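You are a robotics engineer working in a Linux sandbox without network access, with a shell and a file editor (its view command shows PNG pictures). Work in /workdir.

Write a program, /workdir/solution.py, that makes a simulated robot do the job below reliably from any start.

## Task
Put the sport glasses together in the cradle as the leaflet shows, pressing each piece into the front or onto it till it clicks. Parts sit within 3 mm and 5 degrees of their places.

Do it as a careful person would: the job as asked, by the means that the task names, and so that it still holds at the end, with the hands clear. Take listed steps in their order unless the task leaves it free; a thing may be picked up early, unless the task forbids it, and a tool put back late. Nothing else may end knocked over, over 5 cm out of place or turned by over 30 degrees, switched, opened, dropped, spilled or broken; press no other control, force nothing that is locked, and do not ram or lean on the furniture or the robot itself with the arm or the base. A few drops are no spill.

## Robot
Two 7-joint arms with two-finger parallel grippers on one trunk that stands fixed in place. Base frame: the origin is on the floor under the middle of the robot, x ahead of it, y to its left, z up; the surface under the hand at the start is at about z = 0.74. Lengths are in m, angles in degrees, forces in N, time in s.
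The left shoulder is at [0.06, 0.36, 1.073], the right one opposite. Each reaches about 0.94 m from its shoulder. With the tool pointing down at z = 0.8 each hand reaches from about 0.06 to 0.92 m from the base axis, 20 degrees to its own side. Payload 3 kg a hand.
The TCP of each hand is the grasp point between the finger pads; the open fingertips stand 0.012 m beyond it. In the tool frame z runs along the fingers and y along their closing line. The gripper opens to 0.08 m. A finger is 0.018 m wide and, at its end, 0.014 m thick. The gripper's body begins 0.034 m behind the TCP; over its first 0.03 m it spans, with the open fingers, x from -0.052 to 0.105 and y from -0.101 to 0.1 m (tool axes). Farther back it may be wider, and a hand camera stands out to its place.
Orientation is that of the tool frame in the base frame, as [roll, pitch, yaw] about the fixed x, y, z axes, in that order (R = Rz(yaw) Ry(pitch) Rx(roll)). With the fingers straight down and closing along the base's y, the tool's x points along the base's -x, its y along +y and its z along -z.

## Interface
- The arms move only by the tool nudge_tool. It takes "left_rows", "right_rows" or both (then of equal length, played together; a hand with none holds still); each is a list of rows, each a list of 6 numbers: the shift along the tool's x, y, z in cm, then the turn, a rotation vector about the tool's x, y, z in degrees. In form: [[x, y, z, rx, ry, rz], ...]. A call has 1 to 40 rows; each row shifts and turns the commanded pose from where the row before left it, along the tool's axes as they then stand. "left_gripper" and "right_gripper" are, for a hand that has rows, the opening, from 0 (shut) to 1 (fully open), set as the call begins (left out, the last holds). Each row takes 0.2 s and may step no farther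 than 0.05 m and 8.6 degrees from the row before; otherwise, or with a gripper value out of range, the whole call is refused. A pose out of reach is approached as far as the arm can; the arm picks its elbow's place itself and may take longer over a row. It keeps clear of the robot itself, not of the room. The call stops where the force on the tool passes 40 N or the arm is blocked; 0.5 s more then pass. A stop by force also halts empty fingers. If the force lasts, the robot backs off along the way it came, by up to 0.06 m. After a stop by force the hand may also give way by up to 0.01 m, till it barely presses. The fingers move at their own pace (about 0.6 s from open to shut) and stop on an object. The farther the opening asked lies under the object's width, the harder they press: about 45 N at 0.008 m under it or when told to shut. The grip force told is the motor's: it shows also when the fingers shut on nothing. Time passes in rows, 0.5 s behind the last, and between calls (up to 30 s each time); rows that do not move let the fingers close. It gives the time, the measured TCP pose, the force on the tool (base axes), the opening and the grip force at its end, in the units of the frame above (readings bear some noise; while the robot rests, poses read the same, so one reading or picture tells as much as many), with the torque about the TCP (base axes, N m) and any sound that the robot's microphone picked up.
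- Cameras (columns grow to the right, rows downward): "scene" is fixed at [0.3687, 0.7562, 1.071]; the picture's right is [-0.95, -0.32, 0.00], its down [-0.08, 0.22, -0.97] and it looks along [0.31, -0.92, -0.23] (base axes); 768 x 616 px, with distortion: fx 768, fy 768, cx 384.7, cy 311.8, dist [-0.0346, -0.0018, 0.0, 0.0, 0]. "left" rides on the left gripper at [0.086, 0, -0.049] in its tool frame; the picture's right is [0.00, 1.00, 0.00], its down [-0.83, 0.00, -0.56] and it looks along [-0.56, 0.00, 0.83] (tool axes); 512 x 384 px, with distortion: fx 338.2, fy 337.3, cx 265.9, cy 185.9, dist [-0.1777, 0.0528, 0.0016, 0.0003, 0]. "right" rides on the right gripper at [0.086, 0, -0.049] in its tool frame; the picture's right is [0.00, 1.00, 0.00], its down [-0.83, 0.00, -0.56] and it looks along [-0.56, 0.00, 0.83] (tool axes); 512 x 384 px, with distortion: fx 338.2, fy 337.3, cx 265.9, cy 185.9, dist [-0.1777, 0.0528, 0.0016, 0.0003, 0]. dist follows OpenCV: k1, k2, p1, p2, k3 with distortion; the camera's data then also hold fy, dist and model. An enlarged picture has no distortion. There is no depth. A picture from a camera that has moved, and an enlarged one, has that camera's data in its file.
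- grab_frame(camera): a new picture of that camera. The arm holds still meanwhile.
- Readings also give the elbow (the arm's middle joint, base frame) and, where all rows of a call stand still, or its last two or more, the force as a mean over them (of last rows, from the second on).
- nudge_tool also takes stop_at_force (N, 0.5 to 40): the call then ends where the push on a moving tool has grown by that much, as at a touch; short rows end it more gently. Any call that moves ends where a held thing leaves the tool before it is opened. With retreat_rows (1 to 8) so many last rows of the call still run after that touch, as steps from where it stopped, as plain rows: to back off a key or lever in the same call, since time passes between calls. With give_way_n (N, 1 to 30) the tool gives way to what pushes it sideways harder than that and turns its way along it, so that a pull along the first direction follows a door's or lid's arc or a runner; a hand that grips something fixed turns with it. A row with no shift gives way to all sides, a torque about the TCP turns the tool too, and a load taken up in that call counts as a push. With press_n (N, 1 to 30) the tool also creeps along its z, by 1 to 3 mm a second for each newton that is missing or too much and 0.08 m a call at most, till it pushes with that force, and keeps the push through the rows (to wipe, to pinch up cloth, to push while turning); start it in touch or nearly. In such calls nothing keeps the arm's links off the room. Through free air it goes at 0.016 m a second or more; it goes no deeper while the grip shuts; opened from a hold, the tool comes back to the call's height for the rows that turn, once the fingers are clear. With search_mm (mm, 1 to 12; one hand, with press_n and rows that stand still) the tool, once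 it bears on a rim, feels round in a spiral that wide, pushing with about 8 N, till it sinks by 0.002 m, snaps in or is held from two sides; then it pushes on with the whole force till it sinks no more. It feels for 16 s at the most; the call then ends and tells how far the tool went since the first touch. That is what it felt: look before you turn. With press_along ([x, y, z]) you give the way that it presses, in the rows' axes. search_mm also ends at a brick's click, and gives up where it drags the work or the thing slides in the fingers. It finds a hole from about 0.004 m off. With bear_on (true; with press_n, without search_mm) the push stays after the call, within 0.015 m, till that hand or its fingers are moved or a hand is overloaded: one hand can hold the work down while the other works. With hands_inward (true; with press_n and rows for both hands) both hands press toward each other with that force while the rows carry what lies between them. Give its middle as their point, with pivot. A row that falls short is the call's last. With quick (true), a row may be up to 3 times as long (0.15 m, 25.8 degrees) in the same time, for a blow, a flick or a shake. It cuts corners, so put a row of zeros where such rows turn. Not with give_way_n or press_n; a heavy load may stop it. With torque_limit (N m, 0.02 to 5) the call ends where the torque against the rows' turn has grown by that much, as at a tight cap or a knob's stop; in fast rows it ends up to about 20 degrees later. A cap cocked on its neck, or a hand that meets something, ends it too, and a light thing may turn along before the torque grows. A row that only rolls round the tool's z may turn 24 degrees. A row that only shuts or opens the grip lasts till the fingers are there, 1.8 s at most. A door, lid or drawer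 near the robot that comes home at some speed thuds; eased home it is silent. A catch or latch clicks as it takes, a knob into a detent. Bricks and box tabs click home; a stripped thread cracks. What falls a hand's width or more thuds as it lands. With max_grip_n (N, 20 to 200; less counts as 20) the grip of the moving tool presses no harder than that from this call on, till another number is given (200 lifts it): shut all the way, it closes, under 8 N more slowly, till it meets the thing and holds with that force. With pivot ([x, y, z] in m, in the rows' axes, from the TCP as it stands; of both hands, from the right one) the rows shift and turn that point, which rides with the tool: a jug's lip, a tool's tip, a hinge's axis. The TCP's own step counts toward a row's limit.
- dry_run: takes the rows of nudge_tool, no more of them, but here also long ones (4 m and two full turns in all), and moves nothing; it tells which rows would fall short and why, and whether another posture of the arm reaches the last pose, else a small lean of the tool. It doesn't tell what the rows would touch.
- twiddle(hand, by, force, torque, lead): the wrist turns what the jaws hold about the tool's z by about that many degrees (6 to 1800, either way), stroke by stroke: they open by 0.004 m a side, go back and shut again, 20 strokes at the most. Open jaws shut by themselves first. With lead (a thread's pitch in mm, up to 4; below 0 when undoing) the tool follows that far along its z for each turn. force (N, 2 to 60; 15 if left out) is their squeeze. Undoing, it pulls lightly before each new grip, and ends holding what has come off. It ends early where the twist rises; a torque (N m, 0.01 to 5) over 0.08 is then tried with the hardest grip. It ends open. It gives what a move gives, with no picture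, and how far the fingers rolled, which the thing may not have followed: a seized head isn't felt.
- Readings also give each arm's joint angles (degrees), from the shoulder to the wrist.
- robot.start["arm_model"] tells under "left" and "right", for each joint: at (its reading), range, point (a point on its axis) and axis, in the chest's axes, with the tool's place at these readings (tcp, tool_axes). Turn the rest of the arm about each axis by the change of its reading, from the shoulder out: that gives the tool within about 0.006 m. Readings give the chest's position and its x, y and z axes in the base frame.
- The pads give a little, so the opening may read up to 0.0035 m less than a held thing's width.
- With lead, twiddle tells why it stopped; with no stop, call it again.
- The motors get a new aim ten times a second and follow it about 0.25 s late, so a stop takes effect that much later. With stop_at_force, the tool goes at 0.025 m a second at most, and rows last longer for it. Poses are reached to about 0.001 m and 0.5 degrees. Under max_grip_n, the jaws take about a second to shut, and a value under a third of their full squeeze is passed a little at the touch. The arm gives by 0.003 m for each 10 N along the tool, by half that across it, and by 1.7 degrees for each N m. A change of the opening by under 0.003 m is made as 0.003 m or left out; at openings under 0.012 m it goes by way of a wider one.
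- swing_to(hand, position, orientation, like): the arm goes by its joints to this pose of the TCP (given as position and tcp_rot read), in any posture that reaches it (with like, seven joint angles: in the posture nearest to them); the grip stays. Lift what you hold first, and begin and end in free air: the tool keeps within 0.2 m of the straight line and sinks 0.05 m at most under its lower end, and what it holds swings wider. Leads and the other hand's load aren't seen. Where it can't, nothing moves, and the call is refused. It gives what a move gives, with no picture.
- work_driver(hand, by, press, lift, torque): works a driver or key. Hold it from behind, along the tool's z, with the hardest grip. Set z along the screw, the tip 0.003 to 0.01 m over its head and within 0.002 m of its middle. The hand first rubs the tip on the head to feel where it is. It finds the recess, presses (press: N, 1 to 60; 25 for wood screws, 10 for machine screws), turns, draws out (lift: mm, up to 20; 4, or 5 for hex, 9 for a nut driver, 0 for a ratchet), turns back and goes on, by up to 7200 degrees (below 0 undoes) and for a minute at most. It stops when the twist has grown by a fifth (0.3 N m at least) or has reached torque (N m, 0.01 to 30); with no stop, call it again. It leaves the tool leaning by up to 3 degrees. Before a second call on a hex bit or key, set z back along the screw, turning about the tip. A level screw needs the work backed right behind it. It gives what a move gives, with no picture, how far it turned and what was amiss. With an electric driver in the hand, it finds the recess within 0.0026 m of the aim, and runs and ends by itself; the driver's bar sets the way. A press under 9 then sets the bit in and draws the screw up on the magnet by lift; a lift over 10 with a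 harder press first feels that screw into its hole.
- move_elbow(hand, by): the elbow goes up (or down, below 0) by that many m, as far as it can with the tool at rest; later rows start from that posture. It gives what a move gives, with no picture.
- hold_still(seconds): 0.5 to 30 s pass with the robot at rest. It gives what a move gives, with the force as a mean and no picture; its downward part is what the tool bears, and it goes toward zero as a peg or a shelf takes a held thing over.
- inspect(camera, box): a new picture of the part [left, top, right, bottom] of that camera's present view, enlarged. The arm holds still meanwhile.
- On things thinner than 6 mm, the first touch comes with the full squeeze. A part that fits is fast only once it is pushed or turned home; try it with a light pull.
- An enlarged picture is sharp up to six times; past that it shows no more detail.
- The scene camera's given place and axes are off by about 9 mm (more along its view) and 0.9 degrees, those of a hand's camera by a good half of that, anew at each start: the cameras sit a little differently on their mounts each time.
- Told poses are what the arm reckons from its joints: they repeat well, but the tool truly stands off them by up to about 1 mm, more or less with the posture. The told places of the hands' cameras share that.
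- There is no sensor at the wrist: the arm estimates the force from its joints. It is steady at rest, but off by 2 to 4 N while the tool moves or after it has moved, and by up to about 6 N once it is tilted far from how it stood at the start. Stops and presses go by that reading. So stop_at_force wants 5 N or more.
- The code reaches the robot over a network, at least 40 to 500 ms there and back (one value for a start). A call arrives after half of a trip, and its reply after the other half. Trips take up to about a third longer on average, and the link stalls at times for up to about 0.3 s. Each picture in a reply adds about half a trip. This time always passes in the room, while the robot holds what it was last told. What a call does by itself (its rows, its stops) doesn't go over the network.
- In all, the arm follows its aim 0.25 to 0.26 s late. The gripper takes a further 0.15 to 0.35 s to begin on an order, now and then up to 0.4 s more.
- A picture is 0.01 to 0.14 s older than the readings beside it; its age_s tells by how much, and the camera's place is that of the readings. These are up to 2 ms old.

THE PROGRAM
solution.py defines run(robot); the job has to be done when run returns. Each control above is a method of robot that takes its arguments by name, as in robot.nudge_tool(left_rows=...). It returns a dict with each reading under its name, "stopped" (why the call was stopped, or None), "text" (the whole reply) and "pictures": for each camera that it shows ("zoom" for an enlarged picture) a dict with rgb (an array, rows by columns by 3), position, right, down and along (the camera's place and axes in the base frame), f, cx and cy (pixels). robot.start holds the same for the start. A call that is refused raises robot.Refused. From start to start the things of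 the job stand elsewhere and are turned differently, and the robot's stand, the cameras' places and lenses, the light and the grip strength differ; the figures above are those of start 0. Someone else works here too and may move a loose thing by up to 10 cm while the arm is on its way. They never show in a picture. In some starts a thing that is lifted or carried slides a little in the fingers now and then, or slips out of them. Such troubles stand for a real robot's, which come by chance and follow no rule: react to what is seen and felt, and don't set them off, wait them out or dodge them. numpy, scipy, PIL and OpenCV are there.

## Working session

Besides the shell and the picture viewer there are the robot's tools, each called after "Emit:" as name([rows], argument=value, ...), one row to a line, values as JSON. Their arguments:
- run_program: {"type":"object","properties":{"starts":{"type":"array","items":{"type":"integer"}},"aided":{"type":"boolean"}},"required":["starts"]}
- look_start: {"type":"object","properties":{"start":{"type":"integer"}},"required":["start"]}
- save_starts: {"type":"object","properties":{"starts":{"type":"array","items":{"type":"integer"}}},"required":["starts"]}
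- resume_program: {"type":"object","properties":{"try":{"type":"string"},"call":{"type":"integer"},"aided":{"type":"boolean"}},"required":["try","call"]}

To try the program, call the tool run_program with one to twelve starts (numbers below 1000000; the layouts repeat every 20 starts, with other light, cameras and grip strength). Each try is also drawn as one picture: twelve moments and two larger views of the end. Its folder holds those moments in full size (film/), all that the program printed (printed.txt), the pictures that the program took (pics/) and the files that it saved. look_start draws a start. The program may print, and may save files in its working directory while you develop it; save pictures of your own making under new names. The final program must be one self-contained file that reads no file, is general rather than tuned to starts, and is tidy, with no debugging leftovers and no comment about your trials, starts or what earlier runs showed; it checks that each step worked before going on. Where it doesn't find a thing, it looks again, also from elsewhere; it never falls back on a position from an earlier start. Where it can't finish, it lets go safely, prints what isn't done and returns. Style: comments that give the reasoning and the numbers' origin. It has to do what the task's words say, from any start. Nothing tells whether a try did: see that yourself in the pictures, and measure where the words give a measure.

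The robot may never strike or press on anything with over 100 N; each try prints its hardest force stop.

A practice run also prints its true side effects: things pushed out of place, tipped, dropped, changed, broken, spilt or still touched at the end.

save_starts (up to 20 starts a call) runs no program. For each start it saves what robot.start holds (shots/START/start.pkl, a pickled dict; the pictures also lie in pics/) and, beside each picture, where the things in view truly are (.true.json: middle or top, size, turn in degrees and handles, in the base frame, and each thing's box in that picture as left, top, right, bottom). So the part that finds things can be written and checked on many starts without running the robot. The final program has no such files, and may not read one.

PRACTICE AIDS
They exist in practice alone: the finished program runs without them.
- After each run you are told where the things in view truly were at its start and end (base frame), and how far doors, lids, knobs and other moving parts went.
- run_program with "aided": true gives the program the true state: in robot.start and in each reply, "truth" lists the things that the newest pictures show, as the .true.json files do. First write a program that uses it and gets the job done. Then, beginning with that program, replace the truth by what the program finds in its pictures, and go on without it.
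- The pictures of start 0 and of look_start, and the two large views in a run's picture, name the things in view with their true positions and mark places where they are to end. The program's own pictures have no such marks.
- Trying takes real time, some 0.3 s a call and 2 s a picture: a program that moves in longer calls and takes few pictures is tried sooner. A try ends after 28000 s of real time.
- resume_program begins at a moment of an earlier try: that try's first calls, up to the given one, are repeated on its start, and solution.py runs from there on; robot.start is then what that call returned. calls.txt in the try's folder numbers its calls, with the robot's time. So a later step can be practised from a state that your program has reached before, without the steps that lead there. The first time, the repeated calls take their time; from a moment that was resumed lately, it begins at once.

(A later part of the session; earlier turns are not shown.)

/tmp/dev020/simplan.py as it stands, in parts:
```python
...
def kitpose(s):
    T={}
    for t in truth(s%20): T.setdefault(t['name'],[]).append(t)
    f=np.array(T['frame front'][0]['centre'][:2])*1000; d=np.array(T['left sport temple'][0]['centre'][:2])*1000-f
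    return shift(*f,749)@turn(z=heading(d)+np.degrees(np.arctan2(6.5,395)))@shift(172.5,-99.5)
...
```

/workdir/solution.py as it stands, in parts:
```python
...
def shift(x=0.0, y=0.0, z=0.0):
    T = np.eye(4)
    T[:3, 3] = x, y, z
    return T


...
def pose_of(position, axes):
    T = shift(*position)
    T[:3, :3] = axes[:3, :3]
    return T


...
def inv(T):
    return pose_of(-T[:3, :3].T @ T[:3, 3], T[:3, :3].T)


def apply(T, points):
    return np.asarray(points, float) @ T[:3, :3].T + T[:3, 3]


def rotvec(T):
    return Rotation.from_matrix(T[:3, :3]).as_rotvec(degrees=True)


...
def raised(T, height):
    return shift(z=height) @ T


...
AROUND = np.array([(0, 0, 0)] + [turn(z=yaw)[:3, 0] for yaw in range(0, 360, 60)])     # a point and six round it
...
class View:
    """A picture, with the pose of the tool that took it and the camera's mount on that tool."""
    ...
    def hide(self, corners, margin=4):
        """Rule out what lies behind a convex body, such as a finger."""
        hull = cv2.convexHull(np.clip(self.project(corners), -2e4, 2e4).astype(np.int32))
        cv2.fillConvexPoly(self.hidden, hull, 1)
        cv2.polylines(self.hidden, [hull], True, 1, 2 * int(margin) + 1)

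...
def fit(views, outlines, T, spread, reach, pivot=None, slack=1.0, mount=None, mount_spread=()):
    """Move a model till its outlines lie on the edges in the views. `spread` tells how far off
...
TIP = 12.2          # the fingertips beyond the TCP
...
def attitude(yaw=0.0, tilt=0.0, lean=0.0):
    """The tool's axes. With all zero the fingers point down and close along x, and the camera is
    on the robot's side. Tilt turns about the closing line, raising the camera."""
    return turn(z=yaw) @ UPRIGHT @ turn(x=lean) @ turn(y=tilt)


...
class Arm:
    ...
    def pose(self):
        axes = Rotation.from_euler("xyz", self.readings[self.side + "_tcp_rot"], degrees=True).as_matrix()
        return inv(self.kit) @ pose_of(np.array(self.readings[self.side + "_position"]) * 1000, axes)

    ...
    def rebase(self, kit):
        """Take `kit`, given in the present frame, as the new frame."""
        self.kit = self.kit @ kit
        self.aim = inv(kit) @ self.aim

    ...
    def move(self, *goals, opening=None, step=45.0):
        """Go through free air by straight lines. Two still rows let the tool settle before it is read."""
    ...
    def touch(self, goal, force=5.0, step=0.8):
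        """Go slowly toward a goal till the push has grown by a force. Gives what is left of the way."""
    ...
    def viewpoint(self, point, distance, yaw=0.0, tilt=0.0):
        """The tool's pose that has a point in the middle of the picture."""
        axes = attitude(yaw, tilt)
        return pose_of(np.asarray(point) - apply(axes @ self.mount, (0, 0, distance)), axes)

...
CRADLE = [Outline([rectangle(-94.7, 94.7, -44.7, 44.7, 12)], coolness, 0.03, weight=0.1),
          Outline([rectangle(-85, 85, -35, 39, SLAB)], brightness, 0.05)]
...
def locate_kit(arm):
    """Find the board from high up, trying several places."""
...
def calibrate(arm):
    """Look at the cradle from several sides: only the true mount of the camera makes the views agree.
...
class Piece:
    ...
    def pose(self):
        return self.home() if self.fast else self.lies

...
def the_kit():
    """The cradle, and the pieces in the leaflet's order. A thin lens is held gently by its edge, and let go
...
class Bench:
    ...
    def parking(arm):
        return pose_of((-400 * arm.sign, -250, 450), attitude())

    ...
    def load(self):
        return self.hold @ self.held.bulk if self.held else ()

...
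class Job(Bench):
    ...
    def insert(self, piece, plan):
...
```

View /workdir/v/ends27.png

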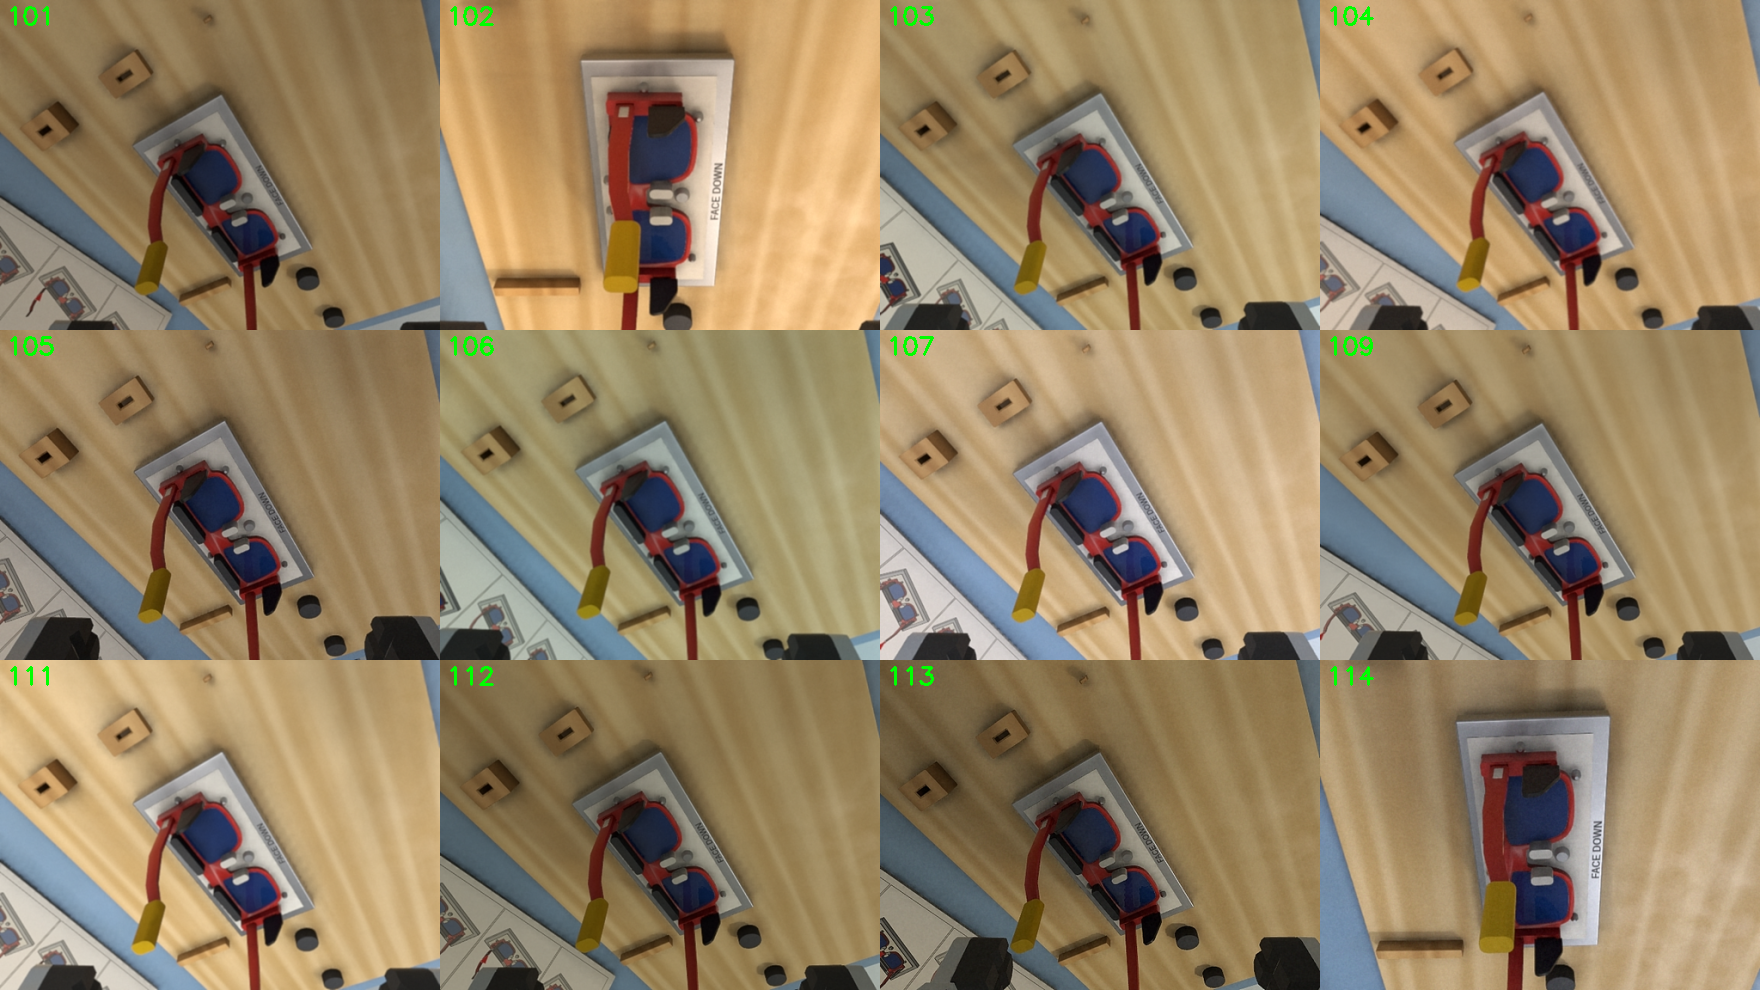

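```bash
cd /workdir; cp solution.py dev/final_027.py; cat runs/027_start114/pics/962_zoom.json | head -c 700; echo; cat > dev/incradle.py <<'EOF'
import glob,re,json,sys,cv2,numpy as np
G={}; exec(open('/workdir/dev/final_027.py').read(),G); globals().update({k:v for k,v in G.items() if k[0]!='_'})
sys.path.insert(0,'/workdir/dev'); import simplan
np.set_printoptions(precision=1,suppress=True)
for d in sorted(glob.glob('/workdir/runs/%s_*'%sys.argv[1])):
    f=max(glob.glob(d+'/pics/*_zoom.png'),key=lambda s:int(re.search(r'(\d+)_zoom',s).group(1)))
    j=json.load(open(f[:-3]+'json')); j['rgb']=cv2.imread(f)[:,:,::-1]
    K=simplan.kitpose(int(d.split('start')[1])%20)
    cam=inv(K)@pose_of(np.array(j['position'])*1000,Rotation.from_matrix(np.column_stack([j['right'],j['down'],j['along']])).as_matrix())
    v=View(j,cam,np.eye(4)); cradle,P=the_kit()
    C,s,_=max((fit([v],CRADLE,shift(*6*w),(8,8,8,1,1,3),8) for w in AROUND),key=lambda r:r[1])
    C,s,_=fit([v],CRADLE,C,(2,2,2,1,1,1),2)
    H=C@P[0].seat
    for p in P[3:]:
        for so in p.solids: v.hide(apply(H@p.seat,so),3)
    F,t,_=fit([v],P[0].outlines,H,(3,3,0,0,0,4),3); D=inv(H)@F
    print(d[-8:],'cradle share %.2f front share %.2f  front in cradle'%(s,t),D[:2,3],'yaw %.1f'%rotvec(D)[2])
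EOF
OMP_NUM_THREADS=1 python3 dev/incradle.py 027
```

```text
{"position": [0.6653, -0.0683, 1.0244], "right": [-0.9979, -0.0658, 0.0027], "down": [-0.0526, 0.822, 0.5671], "along": [-0.0395, 0.5657, -0.8237], "f": 520.7, "cx": 256.7, "cy": 212.1, "age_s": 0.118}
start101 cradle share 0.76 front share 0.99  front in cradle [0.1 0.4] yaw -0.9
start102 cradle share 0.69 front share 0.94  front in cradle [0.1 0.4] yaw -0.8
start103 cradle share 0.77 front share 0.94  front in cradle [-0.3  0.2] yaw 0.4
start104 cradle share 0.74 front share 1.00  front in cradle [0.3 0.3] yaw -0.7
start105 cradle share 0.78 front share 0.99  front in cradle [0.2 0.5] yaw -0.6
start106 cradle share 0.73 front share 0.99  front in cradle [-0.6  0.3] yaw -0.7
start107 cradle share 0.80 front share 0.98  front in cradle [0.3 0.5] yaw 0.9
start109 cradle share 0.78 front share 0.98  front in cradle [0.2 0.7] yaw 0.3
start111 cradle share 0.70 front share 0.98  front in cradle [0.3 0.6] yaw 0.6
start112 cradle share 0.77 front share 1.00  front in cradle [0.2 0.5] yaw -0.9
start113 cradle share 0.75 front share 0.99  front in cradle [0.6 0.7] yaw 0.2
start114 cradle share 0.61 front share 0.85  front in cradle [-0.1  0.3] yaw 0.6
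```

```bash
cd /workdir
cat dev/final_027.py > solution.py; cat >> solution.py <<'EOF'


def run(robot):
    job = Job(robot)
    left, right = job.arms
    right.move(job.parking(right))
    left.rebase(locate_kit(left))
    calibrate(left)
    right.rebase(inv(right.kit) @ left.kit)
    T = pose_of((0, -72, 3 + TIP), attitude())
    left.move(raised(T, 60), opening=0)
    left.move(T, step=10)
    left.touch(shift(y=18 + 35) @ T, 20, 2)
    print(left.pose()[:3, 3].round(1))
    left.move(raised(shift(y=-5) @ left.aim, 200))
    left.move(left.viewpoint((-20, 20, 0), 330, -90, -12))
    right.move(right.viewpoint((20, 20, 0), 330, 90, 0))
EOF
```

```text
(no output)
```

Emit:
run_program(starts=[114], aided=true)

```text
start 114: the program ran to its end; ended at 54 s after 25 calls; force stops 0; side effects: none; picture: runs/028_start114/film.png
truly, at the start (base frame, m): frame front middle [0.736, 0.294, 0.767], turned -86.0 degrees; left mirror lens middle [0.623, 0.256, 0.764], turned -86.0 degrees; nose pad middle [0.658, 0.314, 0.753], turned 33.0 degrees; brow pad middle [0.551, 0.198, 0.753], turned -133.0 degrees; side shield middle [0.68, -0.112, 0.772], turned -86.0 degrees; left sport temple middle [0.759, -0.1, 0.816], turned -86.0 degrees; ear grip middle [0.515, 0.066, 0.753], turned -19.0 degrees; right mirror lens middle [0.616, 0.34, 0.764], turned -86.0 degrees; nose pad middle [0.551, 0.338, 0.753], turned 16.0 degrees; brow pad middle [0.552, -0.207, 0.747], turned 39.0 degrees; side shield middle [0.674, -0.026, 0.772], turned -86.0 degrees; right sport temple middle [0.753, -0.026, 0.816], turned -86.0 degrees; ear grip middle [0.78, 0.152, 0.753], turned -76.0 degrees; brown mailer left back ear middle [0.627, -0.288, 0.741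], turned to 0.0 degrees (shut 90.0, open 0.0); brown mailer left inner wall middle [0.518, -0.242, 0.741], turned to 0.0 degrees (shut 90.0, open 0.0); brown mailer left wall top middle [0.529, -0.275, 0.741], turned to 0.0 degrees (shut 90.0, open 0.0)
truly, at the end (base frame, m): frame front middle [0.736, 0.294, 0.767], turned -86.0 degrees; left mirror lens middle [0.623, 0.256, 0.764], turned -86.0 degrees; nose pad middle [0.658, 0.314, 0.753], turned 14.0 degrees; brow pad middle [0.551, 0.198, 0.753], turned -133.0 degrees; side shield middle [0.68, -0.112, 0.772], turned -86.0 degrees; left sport temple middle [0.759, -0.1, 0.816], turned -86.0 degrees; ear grip middle [0.515, 0.066, 0.753], turned -12.0 degrees; right mirror lens middle [0.617, 0.34, 0.764], turned -86.0 degrees; nose pad middle [0.551, 0.338, 0.753], turned 11.0 degrees; brow pad middle [0.552, -0.207, 0.747], turned 39.0 degrees; side shield middle [0.674, -0.026, 0.772], turned -86.0 degrees; right sport temple middle [0.753, -0.026, 0.816], turned -86.0 degrees; ear grip middle [0.78, 0.152, 0.753], turned -48.0 degrees; glazing cradle middle [0.684, 0.117, 0.759], turned -86.0 degrees; glasses job board middle [0.625, 0.113, 0.754], turned -86.0 degrees; nose rest middle [0.651, 0.49, 0.776], turned -86.0 degrees
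truly, parts that move: brown mailer left back ear turns from 90 (shut) to 0 (open) degrees: 0 at the start, 0 to 0 on the way, 0 at the end; brown mailer left inner wall turns from 90 (shut) to 0 (open) degrees: 0 at the start, 0 to 0 on the way, 0 at the end; brown mailer left wall top turns from 90 (shut) to 0 (open) degrees: 0 at the start, 0 to 0 on the way, 0 at the end
[  0.5 -19.9  14.7]
```

```bash
cd /workdir; cp solution.py dev/t_pushcradle_full.py; cp dev/final_027.py solution.py; md5sum solution.py
```

```text
009c9150cb47fedff214682c45c81bbc  solution.py
```

View /workdir/runs/028_start114/film.png

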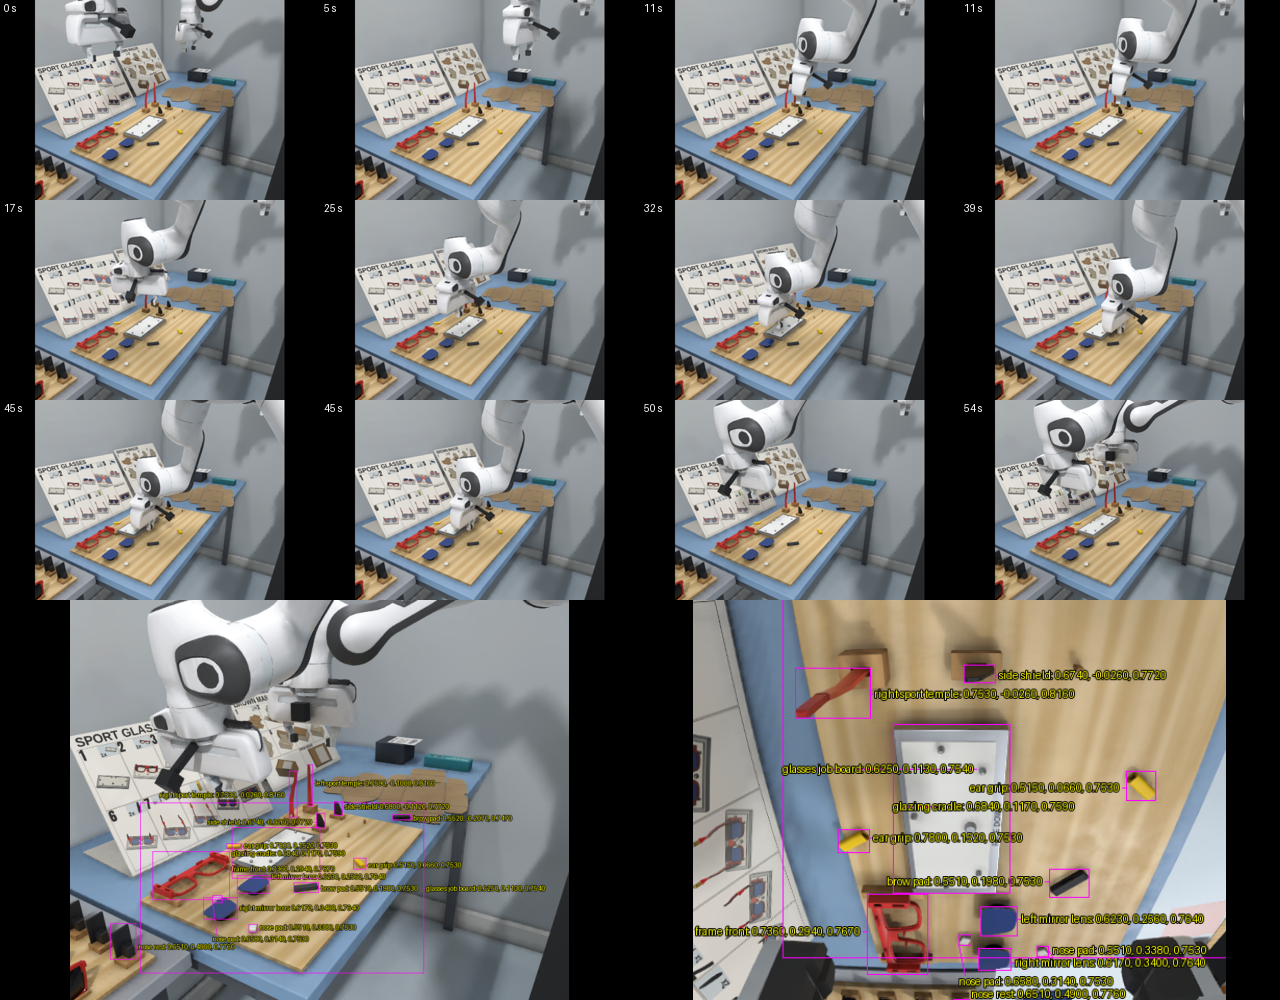

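```bash
cd /workdir; cmp solution.py runs/027_start114/solution.py && echo same
```

```text
same
```

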